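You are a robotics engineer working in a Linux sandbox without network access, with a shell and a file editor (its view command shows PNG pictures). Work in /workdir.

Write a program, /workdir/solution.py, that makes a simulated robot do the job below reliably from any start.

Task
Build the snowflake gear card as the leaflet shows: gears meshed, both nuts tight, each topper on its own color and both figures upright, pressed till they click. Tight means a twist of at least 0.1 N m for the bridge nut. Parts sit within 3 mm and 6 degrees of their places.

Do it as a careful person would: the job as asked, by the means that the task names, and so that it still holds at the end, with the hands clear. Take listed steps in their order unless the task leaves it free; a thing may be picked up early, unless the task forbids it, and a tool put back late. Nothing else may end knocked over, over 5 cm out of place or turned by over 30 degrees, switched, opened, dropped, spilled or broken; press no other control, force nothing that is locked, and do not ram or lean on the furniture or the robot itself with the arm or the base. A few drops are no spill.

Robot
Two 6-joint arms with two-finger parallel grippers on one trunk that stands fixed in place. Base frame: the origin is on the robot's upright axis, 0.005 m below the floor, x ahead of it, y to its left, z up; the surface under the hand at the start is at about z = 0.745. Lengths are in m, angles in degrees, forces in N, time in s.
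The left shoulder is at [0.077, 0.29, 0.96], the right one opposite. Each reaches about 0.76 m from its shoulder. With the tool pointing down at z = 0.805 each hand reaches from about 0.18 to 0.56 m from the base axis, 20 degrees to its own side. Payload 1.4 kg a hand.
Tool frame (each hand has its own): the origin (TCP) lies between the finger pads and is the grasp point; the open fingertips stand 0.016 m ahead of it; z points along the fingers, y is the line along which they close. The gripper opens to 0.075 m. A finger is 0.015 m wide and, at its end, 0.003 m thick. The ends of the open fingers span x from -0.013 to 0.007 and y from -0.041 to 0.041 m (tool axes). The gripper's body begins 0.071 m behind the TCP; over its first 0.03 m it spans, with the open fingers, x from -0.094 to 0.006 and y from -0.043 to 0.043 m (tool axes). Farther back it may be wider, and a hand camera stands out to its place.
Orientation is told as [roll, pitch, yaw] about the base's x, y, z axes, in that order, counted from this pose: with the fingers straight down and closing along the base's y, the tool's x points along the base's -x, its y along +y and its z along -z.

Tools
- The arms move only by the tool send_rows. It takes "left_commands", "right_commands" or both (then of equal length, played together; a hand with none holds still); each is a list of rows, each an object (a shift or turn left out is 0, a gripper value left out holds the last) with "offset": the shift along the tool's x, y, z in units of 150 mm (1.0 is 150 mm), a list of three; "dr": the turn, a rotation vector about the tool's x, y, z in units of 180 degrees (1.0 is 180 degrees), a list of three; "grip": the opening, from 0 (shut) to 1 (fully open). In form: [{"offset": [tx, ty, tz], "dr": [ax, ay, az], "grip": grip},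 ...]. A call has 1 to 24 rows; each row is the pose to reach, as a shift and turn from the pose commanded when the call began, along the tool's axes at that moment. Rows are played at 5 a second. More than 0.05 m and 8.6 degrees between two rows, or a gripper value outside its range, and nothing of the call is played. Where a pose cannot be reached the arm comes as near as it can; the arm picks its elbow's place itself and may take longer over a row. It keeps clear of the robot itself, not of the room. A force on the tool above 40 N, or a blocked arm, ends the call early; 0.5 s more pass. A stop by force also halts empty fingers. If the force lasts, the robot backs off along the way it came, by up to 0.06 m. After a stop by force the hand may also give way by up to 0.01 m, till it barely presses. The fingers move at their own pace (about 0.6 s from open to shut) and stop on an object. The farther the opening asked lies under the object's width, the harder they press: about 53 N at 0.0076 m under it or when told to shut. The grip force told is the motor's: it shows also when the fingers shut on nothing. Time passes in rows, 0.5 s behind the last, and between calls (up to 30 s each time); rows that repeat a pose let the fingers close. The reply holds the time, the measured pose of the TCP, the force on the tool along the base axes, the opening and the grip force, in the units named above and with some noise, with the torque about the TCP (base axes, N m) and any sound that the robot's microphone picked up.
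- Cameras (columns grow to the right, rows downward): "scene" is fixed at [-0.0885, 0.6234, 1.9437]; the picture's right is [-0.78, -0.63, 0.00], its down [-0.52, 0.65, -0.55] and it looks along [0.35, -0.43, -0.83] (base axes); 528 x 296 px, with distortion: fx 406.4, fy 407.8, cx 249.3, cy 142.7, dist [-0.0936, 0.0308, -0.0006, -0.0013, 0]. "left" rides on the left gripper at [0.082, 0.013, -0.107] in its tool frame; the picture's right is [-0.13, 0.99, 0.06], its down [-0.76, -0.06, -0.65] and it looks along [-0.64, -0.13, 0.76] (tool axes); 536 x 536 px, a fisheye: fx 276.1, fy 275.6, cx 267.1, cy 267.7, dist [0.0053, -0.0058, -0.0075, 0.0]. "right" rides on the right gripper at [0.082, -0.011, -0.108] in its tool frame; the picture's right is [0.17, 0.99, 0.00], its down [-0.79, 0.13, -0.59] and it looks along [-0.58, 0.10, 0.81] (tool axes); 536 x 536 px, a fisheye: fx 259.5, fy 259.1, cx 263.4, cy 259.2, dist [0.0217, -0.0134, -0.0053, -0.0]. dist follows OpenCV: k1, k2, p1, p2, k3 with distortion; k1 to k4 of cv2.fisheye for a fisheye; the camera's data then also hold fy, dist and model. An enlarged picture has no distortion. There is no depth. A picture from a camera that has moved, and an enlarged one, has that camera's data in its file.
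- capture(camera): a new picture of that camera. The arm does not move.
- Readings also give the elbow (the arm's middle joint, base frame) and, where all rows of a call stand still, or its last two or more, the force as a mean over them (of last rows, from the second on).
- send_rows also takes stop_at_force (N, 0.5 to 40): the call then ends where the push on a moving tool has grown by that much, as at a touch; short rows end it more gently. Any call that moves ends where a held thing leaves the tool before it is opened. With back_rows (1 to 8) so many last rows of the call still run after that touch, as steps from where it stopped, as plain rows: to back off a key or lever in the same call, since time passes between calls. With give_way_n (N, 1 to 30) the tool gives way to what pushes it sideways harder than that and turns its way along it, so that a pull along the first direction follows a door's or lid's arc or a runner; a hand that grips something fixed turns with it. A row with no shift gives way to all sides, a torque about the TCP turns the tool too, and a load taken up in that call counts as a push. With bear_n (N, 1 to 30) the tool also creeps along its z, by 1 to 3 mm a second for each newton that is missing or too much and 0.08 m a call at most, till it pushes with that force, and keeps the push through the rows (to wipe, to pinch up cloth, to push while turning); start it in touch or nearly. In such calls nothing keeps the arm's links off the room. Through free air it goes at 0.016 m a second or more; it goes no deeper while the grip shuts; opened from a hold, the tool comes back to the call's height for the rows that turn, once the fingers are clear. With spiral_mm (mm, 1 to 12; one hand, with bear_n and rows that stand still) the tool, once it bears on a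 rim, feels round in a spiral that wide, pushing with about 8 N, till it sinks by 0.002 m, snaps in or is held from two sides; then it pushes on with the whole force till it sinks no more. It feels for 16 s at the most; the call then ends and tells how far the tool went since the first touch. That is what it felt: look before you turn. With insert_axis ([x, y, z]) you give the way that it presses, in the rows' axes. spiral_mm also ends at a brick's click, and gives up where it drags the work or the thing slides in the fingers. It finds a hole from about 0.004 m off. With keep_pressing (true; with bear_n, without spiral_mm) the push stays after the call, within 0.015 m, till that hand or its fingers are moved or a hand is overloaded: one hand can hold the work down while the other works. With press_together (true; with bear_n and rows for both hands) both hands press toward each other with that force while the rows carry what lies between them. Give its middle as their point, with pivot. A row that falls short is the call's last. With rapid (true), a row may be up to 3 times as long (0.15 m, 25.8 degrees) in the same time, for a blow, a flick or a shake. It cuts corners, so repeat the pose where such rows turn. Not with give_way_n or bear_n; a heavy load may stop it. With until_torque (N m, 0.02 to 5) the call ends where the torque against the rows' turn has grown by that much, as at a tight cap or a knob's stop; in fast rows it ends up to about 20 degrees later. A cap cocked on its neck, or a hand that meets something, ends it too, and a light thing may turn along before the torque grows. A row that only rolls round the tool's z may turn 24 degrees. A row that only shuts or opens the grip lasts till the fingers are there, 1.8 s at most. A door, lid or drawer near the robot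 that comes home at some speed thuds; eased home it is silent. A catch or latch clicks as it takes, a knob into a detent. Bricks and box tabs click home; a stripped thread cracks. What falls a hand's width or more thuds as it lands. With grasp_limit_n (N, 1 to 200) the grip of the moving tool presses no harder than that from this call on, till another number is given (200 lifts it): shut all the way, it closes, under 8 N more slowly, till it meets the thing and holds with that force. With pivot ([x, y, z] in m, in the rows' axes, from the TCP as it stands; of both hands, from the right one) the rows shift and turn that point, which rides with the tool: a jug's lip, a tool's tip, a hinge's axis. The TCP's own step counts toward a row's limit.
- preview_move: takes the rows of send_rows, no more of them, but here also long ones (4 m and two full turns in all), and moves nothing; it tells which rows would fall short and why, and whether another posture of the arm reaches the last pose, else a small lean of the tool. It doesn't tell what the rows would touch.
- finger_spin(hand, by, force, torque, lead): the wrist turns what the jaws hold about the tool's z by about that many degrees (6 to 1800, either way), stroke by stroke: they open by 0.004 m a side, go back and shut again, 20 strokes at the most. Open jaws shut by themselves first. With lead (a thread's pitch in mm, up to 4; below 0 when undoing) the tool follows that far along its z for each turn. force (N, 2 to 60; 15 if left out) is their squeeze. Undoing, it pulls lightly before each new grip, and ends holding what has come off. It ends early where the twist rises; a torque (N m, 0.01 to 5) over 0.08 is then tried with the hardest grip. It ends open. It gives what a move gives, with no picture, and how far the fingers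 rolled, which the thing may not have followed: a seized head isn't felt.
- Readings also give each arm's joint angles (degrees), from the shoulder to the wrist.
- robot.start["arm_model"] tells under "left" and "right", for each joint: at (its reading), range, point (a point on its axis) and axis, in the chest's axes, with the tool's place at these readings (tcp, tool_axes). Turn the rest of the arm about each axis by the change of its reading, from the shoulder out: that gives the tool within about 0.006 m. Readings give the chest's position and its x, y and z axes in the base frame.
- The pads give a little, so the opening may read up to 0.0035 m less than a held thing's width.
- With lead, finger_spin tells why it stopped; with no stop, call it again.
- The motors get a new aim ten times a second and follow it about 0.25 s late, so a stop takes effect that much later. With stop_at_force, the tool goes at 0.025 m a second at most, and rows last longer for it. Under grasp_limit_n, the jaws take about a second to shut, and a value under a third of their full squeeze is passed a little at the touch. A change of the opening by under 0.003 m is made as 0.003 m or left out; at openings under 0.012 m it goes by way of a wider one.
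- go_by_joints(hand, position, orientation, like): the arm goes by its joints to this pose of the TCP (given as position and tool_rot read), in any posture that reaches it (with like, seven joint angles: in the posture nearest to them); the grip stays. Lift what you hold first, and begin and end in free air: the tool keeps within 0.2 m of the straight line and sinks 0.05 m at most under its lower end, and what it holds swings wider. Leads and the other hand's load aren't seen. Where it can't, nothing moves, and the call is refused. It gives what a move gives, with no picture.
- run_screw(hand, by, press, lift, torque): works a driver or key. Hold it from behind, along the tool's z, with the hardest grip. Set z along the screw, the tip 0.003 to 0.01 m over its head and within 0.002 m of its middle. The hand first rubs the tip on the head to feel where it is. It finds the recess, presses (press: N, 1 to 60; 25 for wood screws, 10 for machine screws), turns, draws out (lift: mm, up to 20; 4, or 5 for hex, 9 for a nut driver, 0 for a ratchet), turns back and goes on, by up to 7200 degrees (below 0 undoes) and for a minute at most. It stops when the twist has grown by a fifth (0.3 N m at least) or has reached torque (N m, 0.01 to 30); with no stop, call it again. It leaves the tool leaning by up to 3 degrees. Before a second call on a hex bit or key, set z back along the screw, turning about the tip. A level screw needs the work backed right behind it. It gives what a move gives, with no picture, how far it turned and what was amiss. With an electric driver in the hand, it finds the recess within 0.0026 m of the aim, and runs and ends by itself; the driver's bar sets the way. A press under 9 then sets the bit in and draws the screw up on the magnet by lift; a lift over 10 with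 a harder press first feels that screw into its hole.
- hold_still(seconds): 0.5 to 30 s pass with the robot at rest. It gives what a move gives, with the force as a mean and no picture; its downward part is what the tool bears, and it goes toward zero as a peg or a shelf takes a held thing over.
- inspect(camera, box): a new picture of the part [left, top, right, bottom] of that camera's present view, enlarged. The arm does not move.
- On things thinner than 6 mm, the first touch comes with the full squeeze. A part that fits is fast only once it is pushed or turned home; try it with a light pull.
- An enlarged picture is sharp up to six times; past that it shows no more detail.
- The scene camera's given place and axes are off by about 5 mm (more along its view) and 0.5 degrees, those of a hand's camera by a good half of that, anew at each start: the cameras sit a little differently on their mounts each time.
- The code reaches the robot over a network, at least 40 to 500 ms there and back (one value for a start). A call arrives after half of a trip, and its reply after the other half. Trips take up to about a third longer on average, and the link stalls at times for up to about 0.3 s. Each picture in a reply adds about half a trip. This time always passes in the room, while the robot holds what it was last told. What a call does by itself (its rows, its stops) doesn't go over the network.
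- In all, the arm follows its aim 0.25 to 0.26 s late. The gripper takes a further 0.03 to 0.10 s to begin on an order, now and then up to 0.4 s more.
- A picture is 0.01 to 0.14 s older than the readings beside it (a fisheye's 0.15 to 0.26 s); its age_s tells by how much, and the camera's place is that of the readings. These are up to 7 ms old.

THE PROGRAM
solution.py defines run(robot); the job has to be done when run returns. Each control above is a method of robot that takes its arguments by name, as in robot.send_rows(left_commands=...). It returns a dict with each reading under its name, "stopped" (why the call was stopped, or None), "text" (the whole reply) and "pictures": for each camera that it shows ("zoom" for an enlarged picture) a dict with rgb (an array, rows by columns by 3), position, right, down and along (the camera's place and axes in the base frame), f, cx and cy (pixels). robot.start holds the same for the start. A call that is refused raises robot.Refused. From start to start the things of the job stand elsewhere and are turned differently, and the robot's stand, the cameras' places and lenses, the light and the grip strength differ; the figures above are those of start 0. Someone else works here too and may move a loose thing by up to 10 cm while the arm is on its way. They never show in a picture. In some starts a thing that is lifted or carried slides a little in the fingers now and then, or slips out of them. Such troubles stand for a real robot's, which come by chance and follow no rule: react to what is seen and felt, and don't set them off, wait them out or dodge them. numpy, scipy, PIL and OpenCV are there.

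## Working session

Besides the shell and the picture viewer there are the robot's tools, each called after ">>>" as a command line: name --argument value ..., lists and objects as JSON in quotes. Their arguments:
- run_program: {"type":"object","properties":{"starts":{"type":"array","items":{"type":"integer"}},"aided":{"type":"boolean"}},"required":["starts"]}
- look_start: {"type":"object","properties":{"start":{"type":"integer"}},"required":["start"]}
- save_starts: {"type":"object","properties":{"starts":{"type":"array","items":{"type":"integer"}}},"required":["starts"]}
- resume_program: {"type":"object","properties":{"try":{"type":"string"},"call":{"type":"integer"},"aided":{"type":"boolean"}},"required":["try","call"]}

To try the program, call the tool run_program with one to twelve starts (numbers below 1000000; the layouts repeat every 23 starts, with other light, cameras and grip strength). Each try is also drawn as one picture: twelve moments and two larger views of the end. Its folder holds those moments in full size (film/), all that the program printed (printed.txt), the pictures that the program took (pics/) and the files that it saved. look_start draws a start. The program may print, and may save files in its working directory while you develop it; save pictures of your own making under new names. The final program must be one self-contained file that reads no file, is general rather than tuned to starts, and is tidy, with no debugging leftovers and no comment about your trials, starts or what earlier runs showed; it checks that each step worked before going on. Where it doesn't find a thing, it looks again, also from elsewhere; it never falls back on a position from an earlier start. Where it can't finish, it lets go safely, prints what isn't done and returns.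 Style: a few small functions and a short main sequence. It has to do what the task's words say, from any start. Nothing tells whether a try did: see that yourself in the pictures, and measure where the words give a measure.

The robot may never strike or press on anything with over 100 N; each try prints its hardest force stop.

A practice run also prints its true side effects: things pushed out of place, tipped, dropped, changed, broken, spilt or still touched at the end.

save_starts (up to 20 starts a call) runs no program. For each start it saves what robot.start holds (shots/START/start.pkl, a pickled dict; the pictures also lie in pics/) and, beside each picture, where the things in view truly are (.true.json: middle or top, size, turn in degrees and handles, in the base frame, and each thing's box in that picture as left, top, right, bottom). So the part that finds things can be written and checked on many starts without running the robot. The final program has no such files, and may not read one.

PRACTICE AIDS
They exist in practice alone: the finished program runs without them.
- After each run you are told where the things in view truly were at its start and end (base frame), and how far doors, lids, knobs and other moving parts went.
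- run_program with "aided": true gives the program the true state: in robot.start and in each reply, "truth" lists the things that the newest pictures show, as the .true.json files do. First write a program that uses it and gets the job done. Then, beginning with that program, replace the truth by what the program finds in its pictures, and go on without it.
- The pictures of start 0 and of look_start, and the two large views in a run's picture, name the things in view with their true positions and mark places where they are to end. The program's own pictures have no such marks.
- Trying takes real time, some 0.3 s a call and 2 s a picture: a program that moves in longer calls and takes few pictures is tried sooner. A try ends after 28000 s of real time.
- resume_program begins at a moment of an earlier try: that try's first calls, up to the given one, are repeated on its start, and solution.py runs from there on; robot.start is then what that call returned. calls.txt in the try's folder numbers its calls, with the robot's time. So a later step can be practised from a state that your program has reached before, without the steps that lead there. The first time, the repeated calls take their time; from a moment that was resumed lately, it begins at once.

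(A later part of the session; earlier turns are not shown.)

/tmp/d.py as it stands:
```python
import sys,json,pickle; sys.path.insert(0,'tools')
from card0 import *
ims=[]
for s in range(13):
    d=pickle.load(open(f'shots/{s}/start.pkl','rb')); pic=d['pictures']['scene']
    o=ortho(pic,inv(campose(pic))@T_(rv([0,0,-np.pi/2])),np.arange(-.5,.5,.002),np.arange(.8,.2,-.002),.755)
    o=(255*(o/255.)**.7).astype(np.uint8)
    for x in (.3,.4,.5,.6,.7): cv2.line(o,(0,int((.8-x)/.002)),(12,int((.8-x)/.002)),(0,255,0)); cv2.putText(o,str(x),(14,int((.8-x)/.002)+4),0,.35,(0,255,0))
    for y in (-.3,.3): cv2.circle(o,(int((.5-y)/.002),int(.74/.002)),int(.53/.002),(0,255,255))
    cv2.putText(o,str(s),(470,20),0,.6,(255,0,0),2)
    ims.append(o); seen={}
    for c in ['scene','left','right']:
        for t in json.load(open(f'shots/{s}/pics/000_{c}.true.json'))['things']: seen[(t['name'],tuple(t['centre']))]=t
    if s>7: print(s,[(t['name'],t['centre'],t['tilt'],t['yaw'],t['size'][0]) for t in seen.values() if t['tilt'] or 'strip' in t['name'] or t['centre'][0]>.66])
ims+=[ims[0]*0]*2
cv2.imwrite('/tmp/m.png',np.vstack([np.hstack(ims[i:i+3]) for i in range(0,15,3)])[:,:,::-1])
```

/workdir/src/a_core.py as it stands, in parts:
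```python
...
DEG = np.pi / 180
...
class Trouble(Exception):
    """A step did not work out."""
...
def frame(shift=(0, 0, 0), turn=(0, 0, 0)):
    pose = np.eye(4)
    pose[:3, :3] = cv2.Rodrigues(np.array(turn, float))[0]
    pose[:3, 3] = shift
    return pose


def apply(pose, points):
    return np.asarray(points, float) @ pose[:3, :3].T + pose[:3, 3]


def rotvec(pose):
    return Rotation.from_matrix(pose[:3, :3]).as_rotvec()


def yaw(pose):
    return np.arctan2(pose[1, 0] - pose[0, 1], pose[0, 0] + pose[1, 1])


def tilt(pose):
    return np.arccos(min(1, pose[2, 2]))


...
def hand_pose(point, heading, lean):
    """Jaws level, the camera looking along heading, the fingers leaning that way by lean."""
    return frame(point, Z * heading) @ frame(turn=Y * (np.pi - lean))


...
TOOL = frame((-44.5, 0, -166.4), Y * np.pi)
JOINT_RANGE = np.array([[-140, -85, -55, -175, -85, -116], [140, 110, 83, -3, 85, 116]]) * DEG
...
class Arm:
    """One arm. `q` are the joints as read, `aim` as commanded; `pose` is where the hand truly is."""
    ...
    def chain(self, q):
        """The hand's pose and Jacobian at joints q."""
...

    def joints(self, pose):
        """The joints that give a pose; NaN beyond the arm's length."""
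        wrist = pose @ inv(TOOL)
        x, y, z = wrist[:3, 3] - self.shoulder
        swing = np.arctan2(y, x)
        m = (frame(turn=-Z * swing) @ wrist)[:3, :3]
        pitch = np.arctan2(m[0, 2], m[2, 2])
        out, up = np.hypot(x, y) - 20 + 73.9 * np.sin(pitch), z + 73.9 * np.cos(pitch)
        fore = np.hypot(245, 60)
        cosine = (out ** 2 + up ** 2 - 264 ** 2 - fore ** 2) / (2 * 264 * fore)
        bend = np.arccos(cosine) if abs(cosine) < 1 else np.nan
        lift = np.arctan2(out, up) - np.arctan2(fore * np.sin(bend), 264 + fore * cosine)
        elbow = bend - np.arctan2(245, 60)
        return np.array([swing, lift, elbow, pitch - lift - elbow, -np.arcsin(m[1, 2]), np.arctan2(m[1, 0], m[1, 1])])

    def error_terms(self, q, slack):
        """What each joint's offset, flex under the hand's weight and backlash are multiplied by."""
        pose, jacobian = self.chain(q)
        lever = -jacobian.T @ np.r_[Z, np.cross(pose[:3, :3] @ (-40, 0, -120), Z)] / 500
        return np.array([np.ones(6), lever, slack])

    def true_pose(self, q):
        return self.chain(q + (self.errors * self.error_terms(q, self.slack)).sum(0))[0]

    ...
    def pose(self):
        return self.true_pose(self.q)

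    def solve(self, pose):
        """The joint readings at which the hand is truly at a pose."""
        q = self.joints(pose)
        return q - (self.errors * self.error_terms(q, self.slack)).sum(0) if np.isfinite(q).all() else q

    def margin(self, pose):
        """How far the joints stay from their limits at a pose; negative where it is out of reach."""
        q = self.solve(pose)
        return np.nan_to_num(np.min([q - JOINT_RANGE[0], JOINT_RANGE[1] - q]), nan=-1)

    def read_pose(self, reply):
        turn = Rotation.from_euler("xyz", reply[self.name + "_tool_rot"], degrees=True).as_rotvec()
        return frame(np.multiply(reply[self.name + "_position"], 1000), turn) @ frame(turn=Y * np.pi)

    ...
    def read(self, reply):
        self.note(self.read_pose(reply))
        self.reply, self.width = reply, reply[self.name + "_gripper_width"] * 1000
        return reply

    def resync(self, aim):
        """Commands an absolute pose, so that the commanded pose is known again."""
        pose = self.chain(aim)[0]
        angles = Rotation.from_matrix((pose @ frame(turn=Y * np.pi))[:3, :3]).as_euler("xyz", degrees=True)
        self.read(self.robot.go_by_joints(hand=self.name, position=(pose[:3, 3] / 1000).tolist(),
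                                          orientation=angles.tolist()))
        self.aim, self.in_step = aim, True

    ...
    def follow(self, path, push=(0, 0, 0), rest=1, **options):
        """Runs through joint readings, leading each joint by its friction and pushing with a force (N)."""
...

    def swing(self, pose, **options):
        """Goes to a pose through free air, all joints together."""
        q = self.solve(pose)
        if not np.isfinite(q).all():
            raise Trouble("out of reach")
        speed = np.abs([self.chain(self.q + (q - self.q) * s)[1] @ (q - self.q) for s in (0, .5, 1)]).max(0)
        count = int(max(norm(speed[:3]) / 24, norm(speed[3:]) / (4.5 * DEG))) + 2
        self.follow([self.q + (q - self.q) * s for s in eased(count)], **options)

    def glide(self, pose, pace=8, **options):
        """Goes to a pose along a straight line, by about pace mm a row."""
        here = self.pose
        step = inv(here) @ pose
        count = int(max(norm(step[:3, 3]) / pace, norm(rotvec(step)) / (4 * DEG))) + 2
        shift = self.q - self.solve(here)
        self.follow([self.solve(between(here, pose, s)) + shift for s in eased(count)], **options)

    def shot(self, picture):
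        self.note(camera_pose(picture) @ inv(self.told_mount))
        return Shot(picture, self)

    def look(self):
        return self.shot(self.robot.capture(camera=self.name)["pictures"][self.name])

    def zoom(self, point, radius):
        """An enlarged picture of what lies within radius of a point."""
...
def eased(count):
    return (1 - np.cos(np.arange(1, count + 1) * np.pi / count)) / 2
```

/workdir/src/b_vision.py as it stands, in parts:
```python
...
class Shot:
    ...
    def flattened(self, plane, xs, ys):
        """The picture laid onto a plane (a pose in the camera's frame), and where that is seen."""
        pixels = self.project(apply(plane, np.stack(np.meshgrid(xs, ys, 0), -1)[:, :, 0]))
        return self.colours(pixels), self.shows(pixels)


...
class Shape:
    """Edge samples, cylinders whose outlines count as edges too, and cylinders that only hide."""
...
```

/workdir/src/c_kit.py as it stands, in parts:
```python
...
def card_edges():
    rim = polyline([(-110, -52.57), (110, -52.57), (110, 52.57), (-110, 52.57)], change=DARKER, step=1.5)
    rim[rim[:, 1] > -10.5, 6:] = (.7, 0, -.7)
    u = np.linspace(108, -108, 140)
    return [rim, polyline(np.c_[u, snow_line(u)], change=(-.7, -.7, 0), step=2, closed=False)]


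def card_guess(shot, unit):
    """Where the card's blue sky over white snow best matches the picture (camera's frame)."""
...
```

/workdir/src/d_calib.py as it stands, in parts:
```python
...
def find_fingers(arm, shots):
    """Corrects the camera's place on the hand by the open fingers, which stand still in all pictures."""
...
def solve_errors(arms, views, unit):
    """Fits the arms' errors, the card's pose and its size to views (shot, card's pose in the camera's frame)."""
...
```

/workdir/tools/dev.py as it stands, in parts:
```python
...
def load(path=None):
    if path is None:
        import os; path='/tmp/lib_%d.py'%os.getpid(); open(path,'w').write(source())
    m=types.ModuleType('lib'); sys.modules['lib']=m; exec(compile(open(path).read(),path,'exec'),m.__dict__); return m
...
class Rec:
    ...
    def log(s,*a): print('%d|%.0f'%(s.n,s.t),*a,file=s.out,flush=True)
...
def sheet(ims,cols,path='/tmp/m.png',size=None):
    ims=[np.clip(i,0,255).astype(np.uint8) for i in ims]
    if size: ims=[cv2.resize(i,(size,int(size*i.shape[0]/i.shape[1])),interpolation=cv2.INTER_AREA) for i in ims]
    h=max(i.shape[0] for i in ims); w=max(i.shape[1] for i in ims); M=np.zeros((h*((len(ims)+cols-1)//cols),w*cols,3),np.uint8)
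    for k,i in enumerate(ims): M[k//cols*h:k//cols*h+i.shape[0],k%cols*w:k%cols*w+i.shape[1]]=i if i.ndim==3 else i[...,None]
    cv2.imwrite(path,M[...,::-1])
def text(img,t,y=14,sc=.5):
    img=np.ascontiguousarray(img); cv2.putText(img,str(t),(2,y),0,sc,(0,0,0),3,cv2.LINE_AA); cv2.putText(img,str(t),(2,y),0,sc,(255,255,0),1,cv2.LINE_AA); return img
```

```bash
cd /workdir && cat > /tmp/t1.py <<'E'
import sys; sys.path.insert(0,'/workdir/tools')
from dev import *
fs=sorted(glob.glob('runs/007_start0/pics/*zoom.png'))
print(len(fs))
sheet([text(cv2.imread(f)[...,::-1],i) for i,f in enumerate(fs[:20])],5,size=380)
sheet([text(cv2.imread(f)[...,::-1],i) for i,f in enumerate(fs[20:29])],3,size=536,path='/tmp/m2.png')
E
python /tmp/t1.py
```

```text
32
```

View /tmp/m.png

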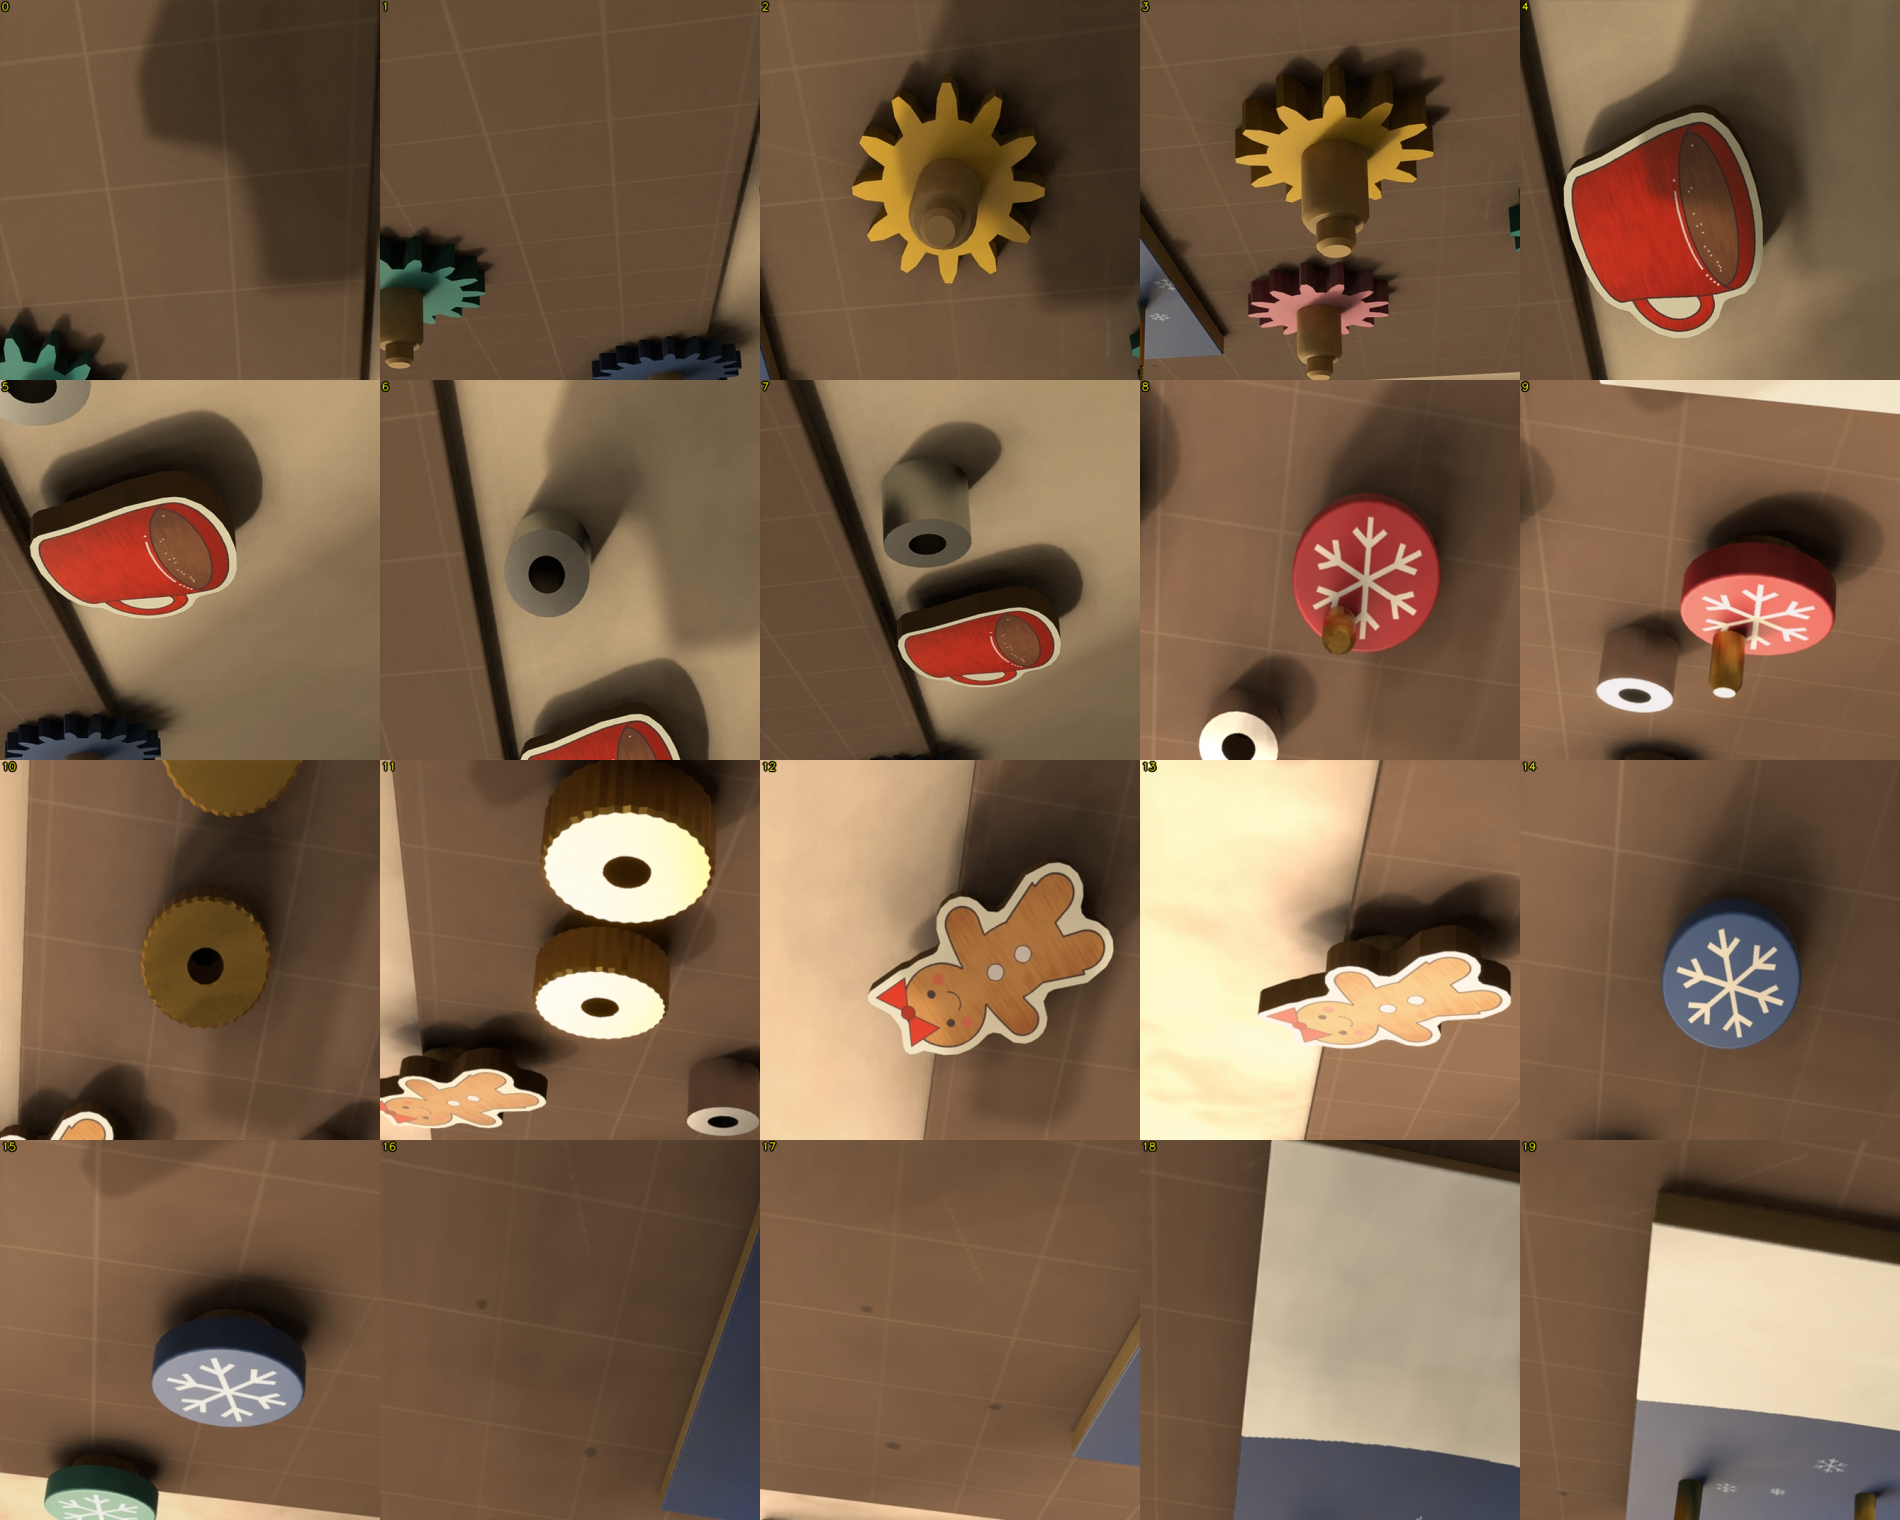

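View /tmp/m2.png

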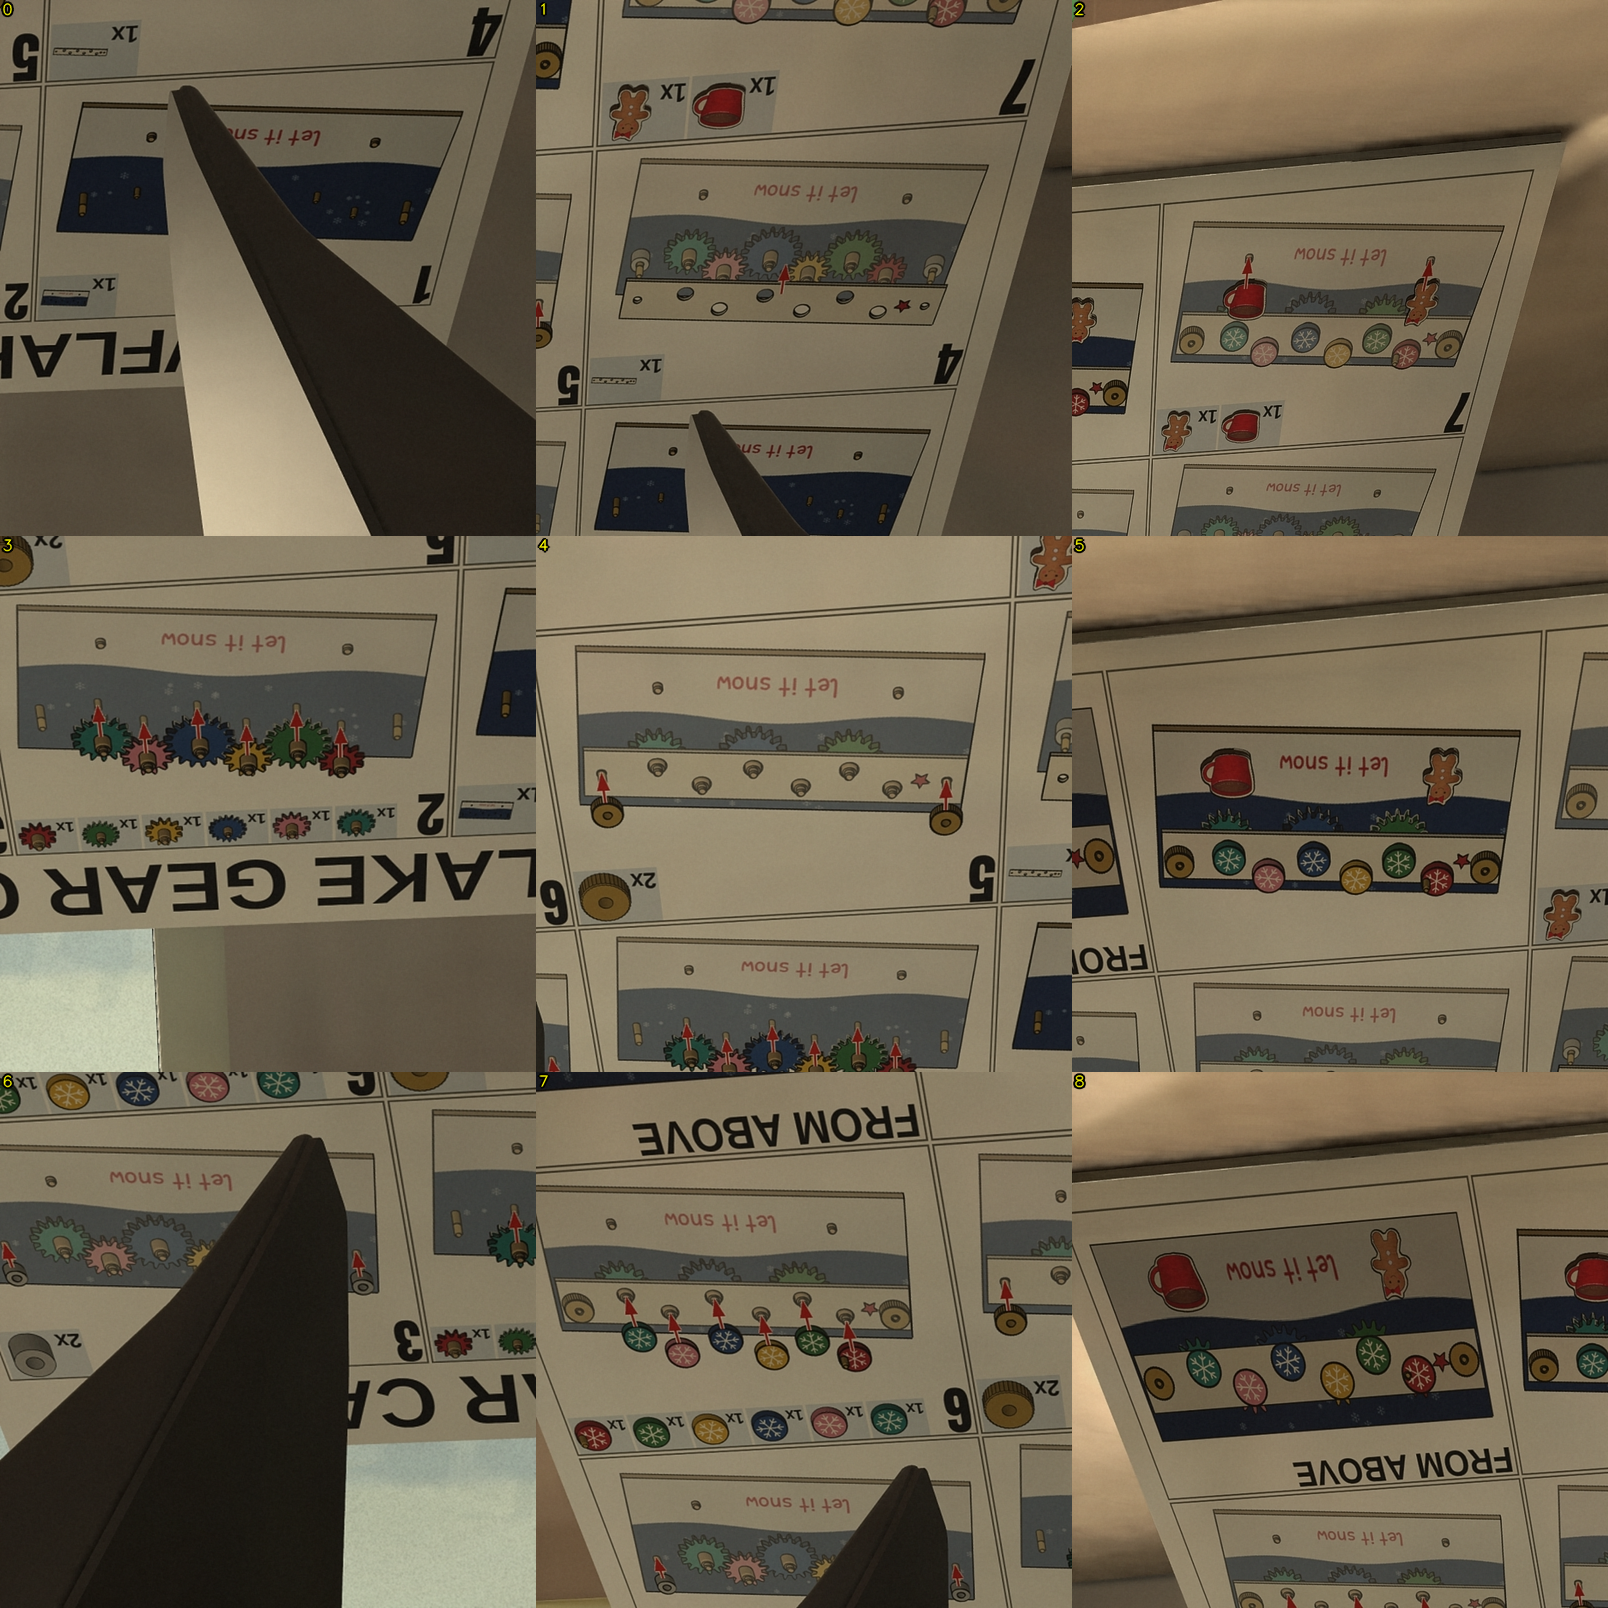

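```bash
cd /workdir && cat > /tmp/t2.py <<'E'
import sys; sys.path.insert(0,'/workdir/tools')
from dev import *
L=load(); inv=np.linalg.inv
W=pickle.load(open('/tmp/world.pkl','rb'))
ims=[]
for s,w in W.items():
    C,u=w['C'],w['u']
    P=np.array([L.apply(inv(C),np.array(t['centre'])*1000) for t in w['truth']])
    print(s,'card',C[:3,3],round(L.yaw(C)/L.DEG,1),'u %.3f'%u,'parts u',P[:,0].min().round(),P[:,0].max().round(),'v',P[:,1].min().round(),P[:,1].max().round())
    xs=np.arange(900,100,-2.); ys=np.arange(600,-600,-2.)
    acc=np.zeros((len(ys),len(xs),3)); wt=np.zeros((len(ys),len(xs)))
    for tag,sh in w['S']:
        if tag[0]!='survey': continue
        f,m=sh.flattened(inv(sh.pose)@L.frame((0,0,C[2,3]-5)),xs,ys)
        gx,gy=np.meshgrid(xs,ys); d=np.hypot(gx-sh.pose[0,3],gy-sh.pose[1,3])/(sh.pose[2,3]-C[2,3])
        k=m/(1+d); b=k>wt; acc[b]=f[b]; wt[b]=k[b]
    im=np.ascontiguousarray(acc.transpose(1,0,2).clip(0,255).astype(np.uint8))
    for x in range(200,900,100): cv2.line(im,(0,(900-x)//2),(8,(900-x)//2),(0,255,0))
    ims.append(text(im,s))
sheet(ims[:9],3)
E
python /tmp/t2.py
```

```text
0 card [492.11  41.48 759.27] -93.9 u 1.362 parts u -370.0 299.0 v -212.0 128.0
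1 card [462.2   -9.26 750.23] -87.0 u 1.233 parts u -321.0 298.0 v -212.0 133.0
2 card [534.93 -37.3  763.28] -88.3 u 1.201 parts u -385.0 324.0 v -211.0 156.0
3 card [554.75  12.1  753.75] -83.7 u 1.353 parts u -321.0 320.0 v -229.0 135.0
4 card [495.68  18.3  754.29] -91.2 u 1.328 parts u -333.0 388.0 v -191.0 222.0
6 card [547.31  16.92 756.25] -85.5 u 1.398 parts u -322.0 357.0 v -219.0 96.0
7 card [500.53  65.12 756.95] -92.7 u 1.312 parts u -374.0 339.0 v -230.0 188.0
8 card [419.32  52.94 747.29] -92.2 u 1.345 parts u -342.0 315.0 v -209.0 175.0
10 card [529.45 -28.78 749.5 ] -88.7 u 1.272 parts u -352.0 339.0 v -210.0 209.0
11 card [414.05  48.37 762.93] -97.7 u 1.226 parts u -296.0 371.0 v -206.0 131.0
```

View /tmp/m.png

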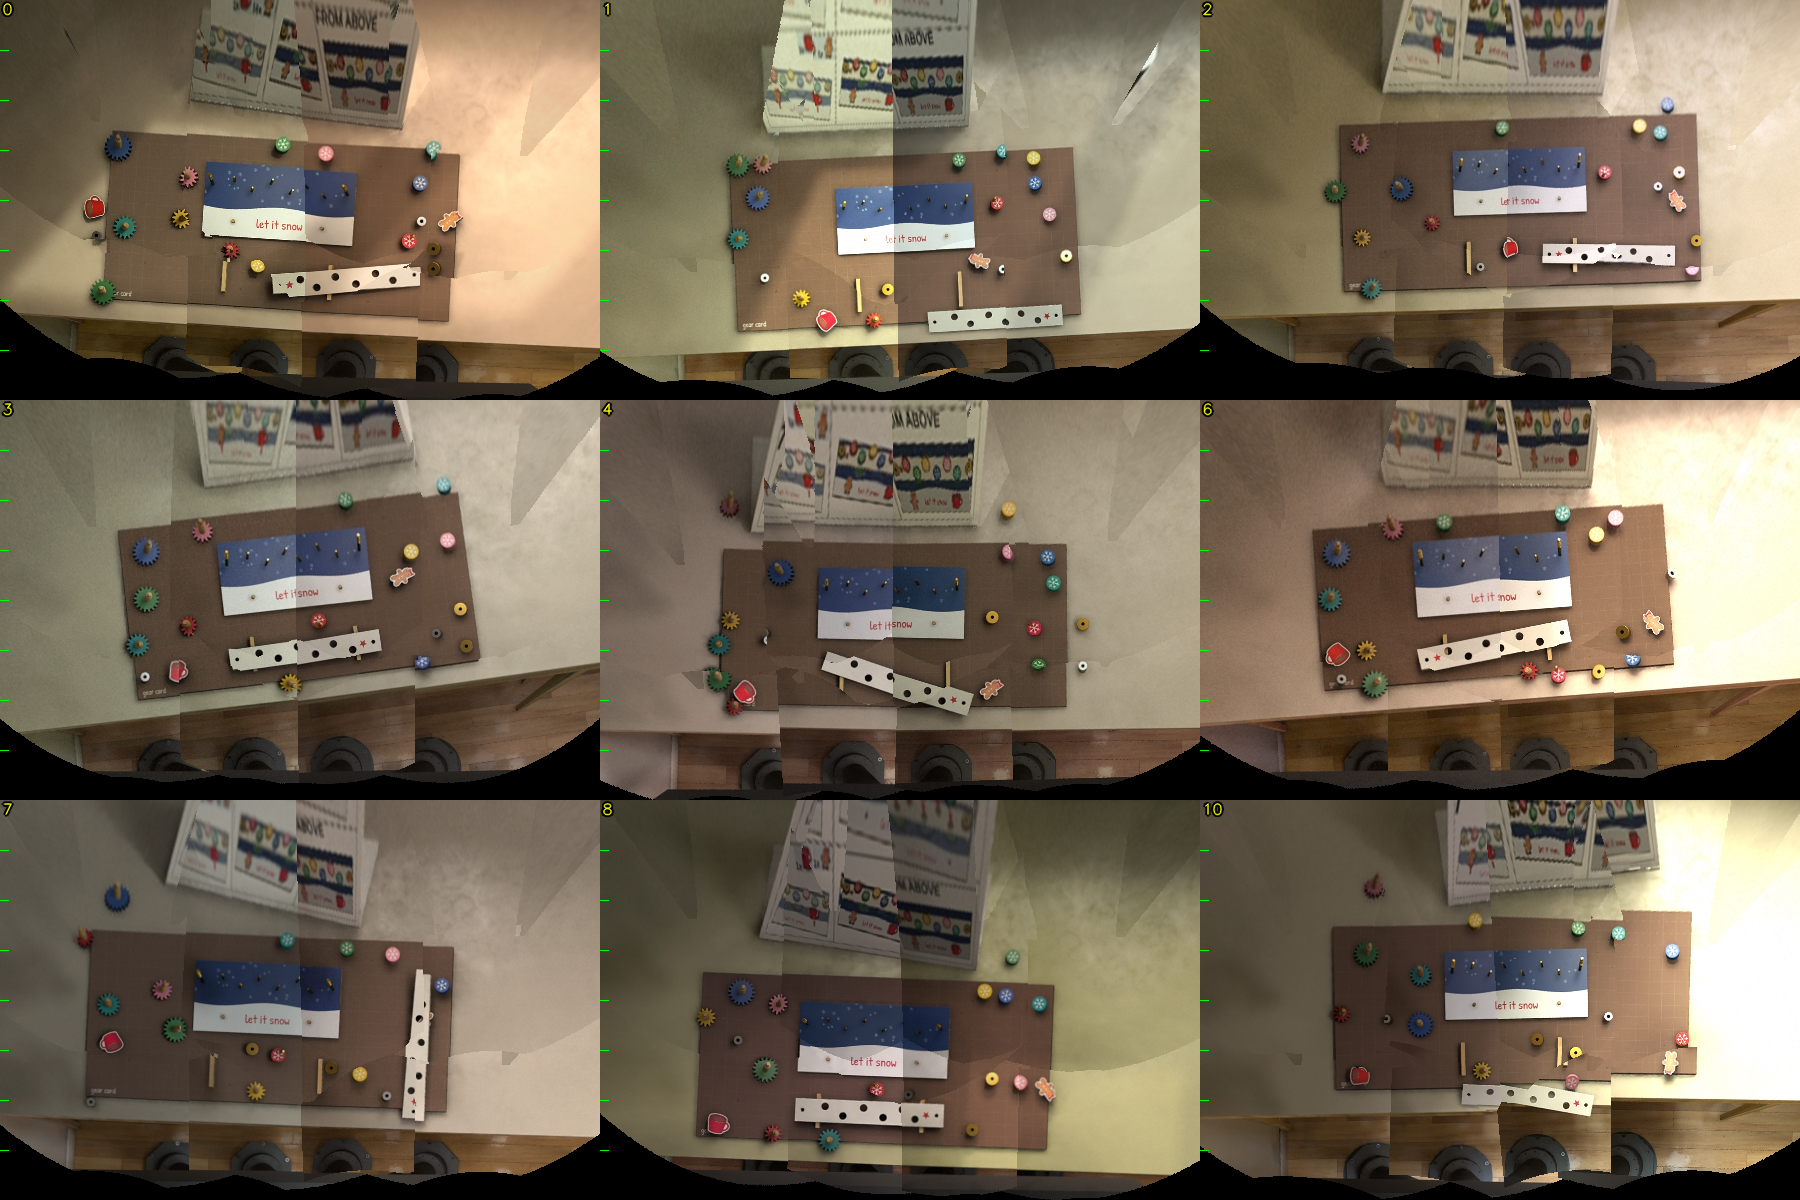

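```bash
cd /workdir && python - <<'E'
import re
s=open('src/a_core.py').read()
old=s[s.index('    def joints(self, pose):'):s.index('    def error_terms')]
new='''    def joints(self, poses):
        """The joints that give a pose, or each of many; NaN beyond the arm's length."""
        wrist = np.moveaxis(poses @ inv(TOOL), (-2, -1), (0, 1))
        x, y, z = (wrist[n, 3] - self.shoulder[n] for n in range(3))
        swing = np.arctan2(y, x)
        outward = wrist[0] * np.cos(swing) + wrist[1] * np.sin(swing)
        across = wrist[1] * np.cos(swing) - wrist[0] * np.sin(swing)
        pitch = np.arctan2(outward[2], wrist[2, 2])
        out, up = np.hypot(x, y) - 20 + 73.9 * np.sin(pitch), z + 73.9 * np.cos(pitch)
        fore = np.hypot(245, 60)
        cosine = (out ** 2 + up ** 2 - 264 ** 2 - fore ** 2) / (2 * 264 * fore)
        bend = np.arccos(np.where(abs(cosine) < 1, cosine, np.nan))
        lift = np.arctan2(out, up) - np.arctan2(fore * np.sin(bend), 264 + fore * cosine)
        elbow = bend - np.arctan2(245, 60)
        return np.stack([swing, lift, elbow, pitch - lift - elbow, -np.arcsin(np.clip(across[2], -1, 1)),
                         np.arctan2(across[0], across[1])], -1)

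'''
s=s.replace(old,new)
open('src/a_core.py','w').write(s)
E
cat > /tmp/t3.py <<'E'
import sys; sys.path.insert(0,'/workdir/tools')
from dev import *
L=load()
st=pickle.load(open('shots/0/start.pkl','rb'))
print(st['arm_model']['left'])
class R: start=st
a=L.Arm(R,'left'); print(a.q/L.DEG, st['left_joint angles'])
for p in [L.hand_pose((200,300,770),0,0),L.hand_pose((500,300,770),0,0),L.hand_pose((580,300,770),0,0),L.hand_pose((720,300,770),0,.8),L.hand_pose((200,300,770),0,-.4)]:
    q=a.joints(p); print(q/L.DEG, np.abs(a.chain(q)[0]-p).max())
print(a.joints(np.array([[p,p]]*3)).shape)
# part sizes in units
import json,collections
S=collections.defaultdict(list)
for s in range(13):
    T={}
    for f in glob.glob(f'shots/{s}/pics/*.true.json'):
        for t in json.load(open(f))['things']: T[t['name']]=t
    if 'white bridge strip' not in T: continue
    u=T['white bridge strip']['size'][0]*1000*1.0165/220
    for n,t in T.items(): S[n].append(np.array(t['size'])*1000/u)
for n,v in S.items(): print(n,len(v),np.mean(v,0),np.std(v,0))
E
python /tmp/t3.py
```

```text
{'at': [31.59, 16.39, 0.0, 89.11, 74.4, 89.47, 31.35], 'range': [[-148.0, 173.0], [-88.0, 118.0], [0.0, 0.0], [2.0, 175.0], [-88.0, 88.0], [2.0, 178.0], [-118.0, 118.0]], 'point': [[0.06, 0.3, -0.0409], [0.077, 0.2895, 0.0], [0.077, 0.2895, 0.0], [0.1405, 0.2505, 0.2533], [0.3552, 0.1184, 0.2456], [0.389, 0.0977, 0.1717], [0.3553, 0.1181, 0.1363]], 'axis': [[0.0, 0.0, -1.0], [0.5238, 0.8519, 0.0], [0.0, 0.0, 0.0], [0.5238, 0.8519, 0.0], [0.5238, 0.8519, 0.0], [0.8519, -0.5238, 0.0019], [0.0032, 0.0088, 1.0]], 'slides': [False, False, False, False, False, False, False], 'tcp': [0.3108, 0.1171, 0.0055], 'tool_axes': [[-1.0, 0.0041, 0.0032], [0.0041, 1.0, -0.0088], [-0.0032, -0.0088, -1.0]]}
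[-31.54  16.49  -1.02 -15.56  -0.53  31.34] [31.6, 16.4, 0.0, 89.1, 74.4, 89.5, 31.4]
[  0.     6.12  64.92 -71.03  -0.     0.  ] 1.1102230246251565e-16
[  0.    59.25 -25.88 -33.37  -0.     0.  ] 1.1102230246251565e-16
[ 0. nan nan nan -0.  0.] nan
[  0.    74.3  -46.28 -73.85  -0.     0.  ] 1.1368683772161603e-13
[  0.    28.72  44.62 -50.43  -0.     0.  ] 5.684341886080802e-14
(3, 2, 6)
red gear 13 [25.22 25.7  18.9 ] [0.22 0.22 0.23]
green gear 13 [37.45 37.79 18.9 ] [0.19 0.24 0.23]
yellow gear 13 [27.66 27.66 18.9 ] [0.22 0.22 0.23]
blue gear 13 [39.71 39.35 18.9 ] [0.23 0.21 0.23]
pink gear 13 [29.45 29.57 18.9 ] [0.21 0.25 0.23]
teal gear 13 [33.45 33.63 18.9 ] [0.18 0.26 0.23]
steel spacer 13 [12.4 12.4  9.3] [0.22 0.22 0.24]
white bridge strip 13 [216.43  32.5    3.11] [0.   0.2  0.15]
red snowflake topper 13 [20.87 20.87 17.41] [0.21 0.21 0.2 ]
green snowflake topper 13 [20.87 20.87  8.89] [0.21 0.21 0.2 ]
yellow snowflake topper 13 [20.87 20.87  8.89] [0.21 0.21 0.2 ]
blue snowflake topper 13 [20.87 20.87  8.89] [0.21 0.21 0.2 ]
pink snowflake topper 13 [20.87 20.87  8.89] [0.21 0.21 0.2 ]
teal snowflake topper 13 [20.87 20.87  8.89] [0.21 0.21 0.2 ]
bridge nut 13 [18.48 18.48  9.3 ] [0.2  0.2  0.24]
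```

```bash
cd /workdir && python - <<'E'
s=open('src/a_core.py').read()
old=s[s.index('    def margin(self, pose):'):s.index('    def read_pose')]
new='''    def margin(self, poses):
        """How far the joints stay from their limits at each pose; negative where it is out of reach."""
        q = self.joints(poses) - np.array([1, .5, 0]) @ self.errors
        return np.nan_to_num(np.minimum(q - JOINT_RANGE[0], JOINT_RANGE[1] - q).min(-1), nan=-1)

'''
s=s.replace(old,new)
old=s[s.index('    def swing(self, pose, **options):'):s.index('    def glide')]
new='''    def swing(self, pose, lift=lambda pose: 0, **options):
        """Goes to a pose, all joints together; lift tells by how much to raise each pose on the way."""
        q = self.solve(pose)
        if not np.isfinite(q).all():
            raise Trouble("out of reach")
        way = [self.true_pose(self.q + (q - self.q) * s) for s in np.linspace(0, 1, 30)]
        way = np.array([self.q] + [self.solve(frame(Z * lift(step)) @ step) for step in way] + [q])
        way = way[np.isfinite(way).all(1)]
        speeds = np.array([self.chain(a)[1] @ (b - a) for a, b in zip(way, way[1:])])
        rows = np.r_[0, np.cumsum(np.maximum(norm(speeds[:, :3], axis=1) / 20, norm(speeds[:, 3:], axis=1) / (4 * DEG)))]
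        times = eased(int(rows[-1]) + 2) * rows[-1]
        self.follow(np.transpose([np.interp(times, rows, joint) for joint in way.T]), **options)

'''
s=s.replace(old,new)
s=s.replace('''def apply(pose, points):
    return np.asarray(points, float) @ pose[:3, :3].T + pose[:3, 3]
''','''def apply(pose, points):
    return np.asarray(points, float) @ pose[:3, :3].T + pose[:3, 3]


def apply_each(poses, points):
    return points @ np.swapaxes(poses[..., :3, :3], -1, -2) + poses[..., None, :3, 3]
''')
open('src/a_core.py','w').write(s)
E
cat > src/e_bench.py <<'E'
# ---------------------------------------------------------------- the work place

def hand_points(arm, opening):
    """Points on the fingers, the gripper's body and the camera, in the tool's frame."""
    points = []
    for z in (15, 11, 6, 0, -8, -18, -30, -45, -60):
        back, thick = np.interp(z, (-60, 15), (-60, -3)), np.interp(z, (-70, -47, -19, 11), (25, 21, 9.5, 3))
        points += [(x, side * (opening / 2 + y), z) for x in np.linspace(back, 7, 4) for y in (0, thick) for side in (1, -1)]
    points += itertools.product((6, -44, -94), (-48, 0, 48), (-71, -130))
    ball = np.array([way for way in itertools.product((-1, 0, 1), repeat=3) if any(way)])
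    return np.vstack([points, arm.mount[:3, 3] + 24 * ball / norm(ball, axis=1, keepdims=True)])


def gap(points, solid):
    """How far points lie outside an upright cylinder (x, y, radius, foot, top), stretched by a half length and width."""
    x, y, radius, foot, top, *stretch = solid
    flat = abs(points[..., :2] - (x, y)) - (stretch or 0)
    side = norm(np.maximum(flat, 0), axis=-1) + np.minimum(flat.max(-1), 0) - radius
    return np.maximum(side, np.maximum(foot - points[..., 2], points[..., 2] - top))


class Bench:
    """The arms, the card and the parts, as far as they are known."""

    def __init__(self, robot):
        self.robot, self.arms = robot, [Arm(robot, "left"), Arm(robot, "right")]
        self.card, self.unit, self.parts, self.working = None, 1.3, [], None

    def leaflet_gap(self, points):
        """How far points stay from the space behind the card, where the leaflet stands."""
        board = self.card @ frame(Y * 145, X * -12 * DEG)
        return gap(apply(inv(board), points), (0, 200, 0, -100, 400, 285, 200)).min(-1)

    def free_air(self, arm, poses):
        """Which poses the arm reaches while it keeps off the leaflet and the robot's trunk."""
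        points = apply_each(poses, hand_points(arm, 75))
        trunk = gap(points, (0, 0, 0, 0, 900, 150, 520)).min(-1)
        return (arm.margin(poses) > 3 * DEG) & (trunk > 10) & (self.leaflet_gap(points) > 10)

    def park(self, arm):
        arm.swing(hand_pose((300, 420 * arm.side, 960), 25 * DEG * arm.side, 0))

    def travel(self, arm, pose, **options):
        if self.working not in (None, arm):
            self.park(self.working)
        self.working = arm
        arm.swing(pose, **options)

    def nearest_arm(self, point):
        return min(self.arms, key=lambda arm: norm(arm.shoulder - point))

    def overlook(self, arm, point, distance, turn=0, lean=0, ahead=8 * DEG):
        """Points the camera at a point, from as near the given lean and turn (from the arm's direction) as it can."""
        toward = np.arctan2(*(point - arm.shoulder)[1::-1])
        sight = frame(-arm.mount[:3, 3] * (1, 0, 1) - distance * np.array([-np.sin(ahead), 0, np.cos(ahead)]))
        changes = sorted(itertools.product(range(-90, 91, 10), range(-50, 60, 5)), key=lambda c: np.hypot(c[0] / 2, c[1]))
        poses = np.array([hand_pose(point, toward + turn + a * DEG, lean + b * DEG) for a, b in changes]) @ sight
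        fit_for_use = self.free_air(arm, poses) & (apply_each(poses, hand_points(arm, 75))[..., 2].min(-1) > self.card[2, 3] + 50)
        if not fit_for_use.any():
            raise Trouble("no place to look from")
        self.travel(arm, poses[fit_for_use][0], opening=75)


def calibrate(bench):
    """Finds the card, and from many views of it its size and how each arm truly moves."""
    for arm in bench.arms:
        arm.resync(arm.solve(hand_pose((300, 420 * arm.side, 960), 25 * DEG * arm.side, 0)))
    views = []
    for arm in bench.arms:
        shots = []
        for n, (u, distance, turn, lean, ahead) in enumerate(CARD_VIEWS):
            if bench.card is None:
                bench.travel(arm, hand_pose((400 + 10 * n, (60 - 10 * n) * arm.side, 930), -25 * DEG * arm.side, 20 * DEG))
            else:
                point = apply(bench.card, X * u * arm.side)
                bench.overlook(arm, point, distance, turn * DEG * arm.side, lean * DEG, ahead * DEG)
            shots.append(shot := arm.look())
            guesses = [card_guess(shot, bench.unit)] + ([] if bench.card is None else [inv(shot.pose) @ bench.card])
            seen, share = max((fit(shot, Shape(card_edges()), guess, bench.unit, (24, 16, 12, 8, 4, 2, 2))
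                               for guess in guesses), key=lambda found: found[1])
            if share > .6 and tilt(shot.pose @ seen) < 12 * DEG:
                views.append((shot, seen))
                bench.card = frame((shot.pose @ seen)[:3, 3], Z * yaw(shot.pose @ seen))
        find_fingers(arm, shots)
    if len(views) < len(CARD_VIEWS):
        raise Trouble("the card is not to be seen")
    bench.card, bench.unit, misses = solve_errors(bench.arms, views, bench.unit)
    return misses


CARD_VIEWS = [(0, 300, 0, 20, 10), (0, 280, 0, 0, 5), (-60, 260, 50, 0, 10), (-60, 240, -50, 0, 10), (-90, 220, 0, 0, 20),
              (-60, 200, 30, 25, 22), (-20, 200, 0, 30, 20), (20, 210, -20, 35, 18), (-40, 210, -50, 30, 15),
              (-60, 240, -80, 15, 10), (-80, 240, 80, 10, 10), (30, 240, 20, 20, 15)]


E
cat > solution.py <<'E'
import sys; sys.path.insert(0,'/workdir/tools')
from dev import *
def run(robot):
    L=load(); R=Rec(robot); D=L.DEG; inv=np.linalg.inv
    B=L.Bench(R); R.tag=('cal',); t=time.process_time()
    m=L.calibrate(B); R.log('cal',B.card[:3,3],B.unit,m,time.process_time()-t)
    k=[t['size'][0] for t in robot.start['truth'] if 'strip' in t['name']][0]/.22*1.0165; R.log('unit true',k)
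    pickle.dump(dict(card=B.card,unit=B.unit,arms={a.name:(a.errors,a.mount) for a in B.arms}),open('cal.pkl','wb'))
    for a in B.arms:
        for u in (70,210,350):
            for v in (-190,-55,80,210)[::-1 if u==210 else 1]:
                p=L.apply(B.card,(-u*a.side,v,0)); R.tag=('tile',p)
                try: B.overlook(a,p,300)
                except L.Trouble as e: R.log(u,v,e)
                a.zoom(p,105)
                if v==-190: R.tag=('wide',); a.look()
    if 'start0' in __import__('os').getcwd():
      for t in sorted(robot.start['truth'],key=lambda t:t['centre'][1])+[dict(name='mug',centre=[.47,.43,.75]),dict(name='ginger',centre=[.46,-.285,.757])]:
        p=np.array(t['centre'])*1000; a=B.nearest_arm(p)
        for lean,ahead,turn in((0,0,0),(15,22,40),(35,20,-40)):
            R.tag=('part',t['name'],p)
            try: B.overlook(a,p,205,turn*D,lean*D,ahead*D)
            except L.Trouble as e: R.log(t['name'],e); continue
            if 'strip' in t['name']:
                a.look()
                for d in(-110,0,110): a.zoom(p+d*np.array([np.cos(t['yaw']*D),np.sin(t['yaw']*D),0]),60)
            else: a.zoom(p,40)
E
```

```text
(no output)
```

>>> run_program --starts '[0]' --aided true

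```text
start 0: the program ran to its end; ended at 425 s after 236 calls; force stops 0; side effects: none; picture: runs/013_start0/film.png
truly, at the start (base frame, m): red gear middle [0.393, 0.148, 0.764], turned 86.0 degrees; green gear middle [0.304, 0.402, 0.764], turned 102.0 degrees; yellow gear middle [0.456, 0.251, 0.764], turned 113.0 degrees; blue gear middle [0.593, 0.381, 0.764], turned 57.0 degrees; pink gear middle [0.535, 0.237, 0.764], turned 17.0 degrees; teal gear middle [0.435, 0.361, 0.764], turned -36.0 degrees; steel spacer middle [0.416, 0.417, 0.751], turned -76.0 degrees; steel spacer middle [0.462, -0.218, 0.757], turned -163.0 degrees; white bridge strip middle [0.342, -0.079, 0.761], turned -84.0 degrees; red snowflake topper middle [0.424, -0.196, 0.763], turned -26.0 degrees; green snowflake topper middle [0.6, 0.055, 0.757], turned -173.0 degrees; yellow snowflake topper middle [0.362, 0.095, 0.757], turned -108.0 degrees; blue snowflake topper middle [0.535, -0.215, 0.757], turned 169.0 degrees; pink snowflake topper middle [0.588, -0.033, 0.757], turned 84.0 degrees; teal snowflake topper middle [0.601, -0.239, 0.757], turned -85.0 degrees; bridge nut middle [0.416, -0.253, 0.757], turned -5.0 degrees
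truly, at the end (base frame, m): red gear middle [0.393, 0.148, 0.764], turned 86.0 degrees; green gear middle [0.304, 0.402, 0.764], turned 102.0 degrees; yellow gear middle [0.456, 0.251, 0.764], turned 113.0 degrees; blue gear middle [0.593, 0.381, 0.764], turned 57.0 degrees; pink gear middle [0.535, 0.237, 0.764], turned 17.0 degrees; teal gear middle [0.435, 0.361, 0.764], turned -36.0 degrees; steel spacer middle [0.416, 0.417, 0.751], turned -76.0 degrees; steel spacer middle [0.462, -0.218, 0.757], turned -163.0 degrees; white bridge strip middle [0.342, -0.079, 0.761], turned -84.0 degrees; red snowflake topper middle [0.424, -0.196, 0.763], turned -26.0 degrees; green snowflake topper middle [0.6, 0.055, 0.757], turned -173.0 degrees; yellow snowflake topper middle [0.362, 0.095, 0.757], turned -108.0 degrees; blue snowflake topper middle [0.535, -0.215, 0.757], turned 169.0 degrees; pink snowflake topper middle [0.588, -0.033, 0.757], turned 84.0 degrees; teal snowflake topper middle [0.601, -0.239, 0.757], turned -85.0 degrees; bridge nut middle [0.416, -0.253, 0.757], turned -5.0 degrees
```

```bash
cd /workdir; cat runs/013_start0/log.txt | head -30; cat >> tools/dev.py <<'E'
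def calshots(L,run,want):
    cal=pickle.load(open(f'/workdir/runs/{run}/cal.pkl','rb')); out=[]
    for n,tag,a,shot,r in shots(L,run,want):
        a.errors,a.mount=cal['arms'][a.name]; out.append((tag,shot,r.get('truth')))
    return cal,out
E
cat > /tmp/t4.py <<'E'
import sys; sys.path.insert(0,'/workdir/tools')
from dev import *
L=load(); inv=np.linalg.inv
cal,S=calshots(L,'013_start0',lambda t:t[0]=='tile')
sheet([text(s.rgb[::-1,::-1],t[1].round()) for t,s,_ in S],6,size=320)
cal,S=calshots(L,'013_start0',lambda t:t[0]=='part')
sheet([text(s.rgb[::-1,::-1],'%d %s'%(i,t[1])) for i,(t,s,_) in enumerate(S)],9,size=220,path='/tmp/m2.png')
E
python /tmp/t4.py
```

```text
56|110 cal [494.25  39.26 757.97] 1.3638904017587226 [0.17 0.26 0.38 0.35 2.04 0.18 0.43 0.53 0.37 0.21 0.55 0.21 0.62 0.5  0.32 0.17 0.04 1.06 0.25 0.31 0.81 1.02 0.8  0.45] 9.547207727
56|110 unit true 1.3676545454545455
```

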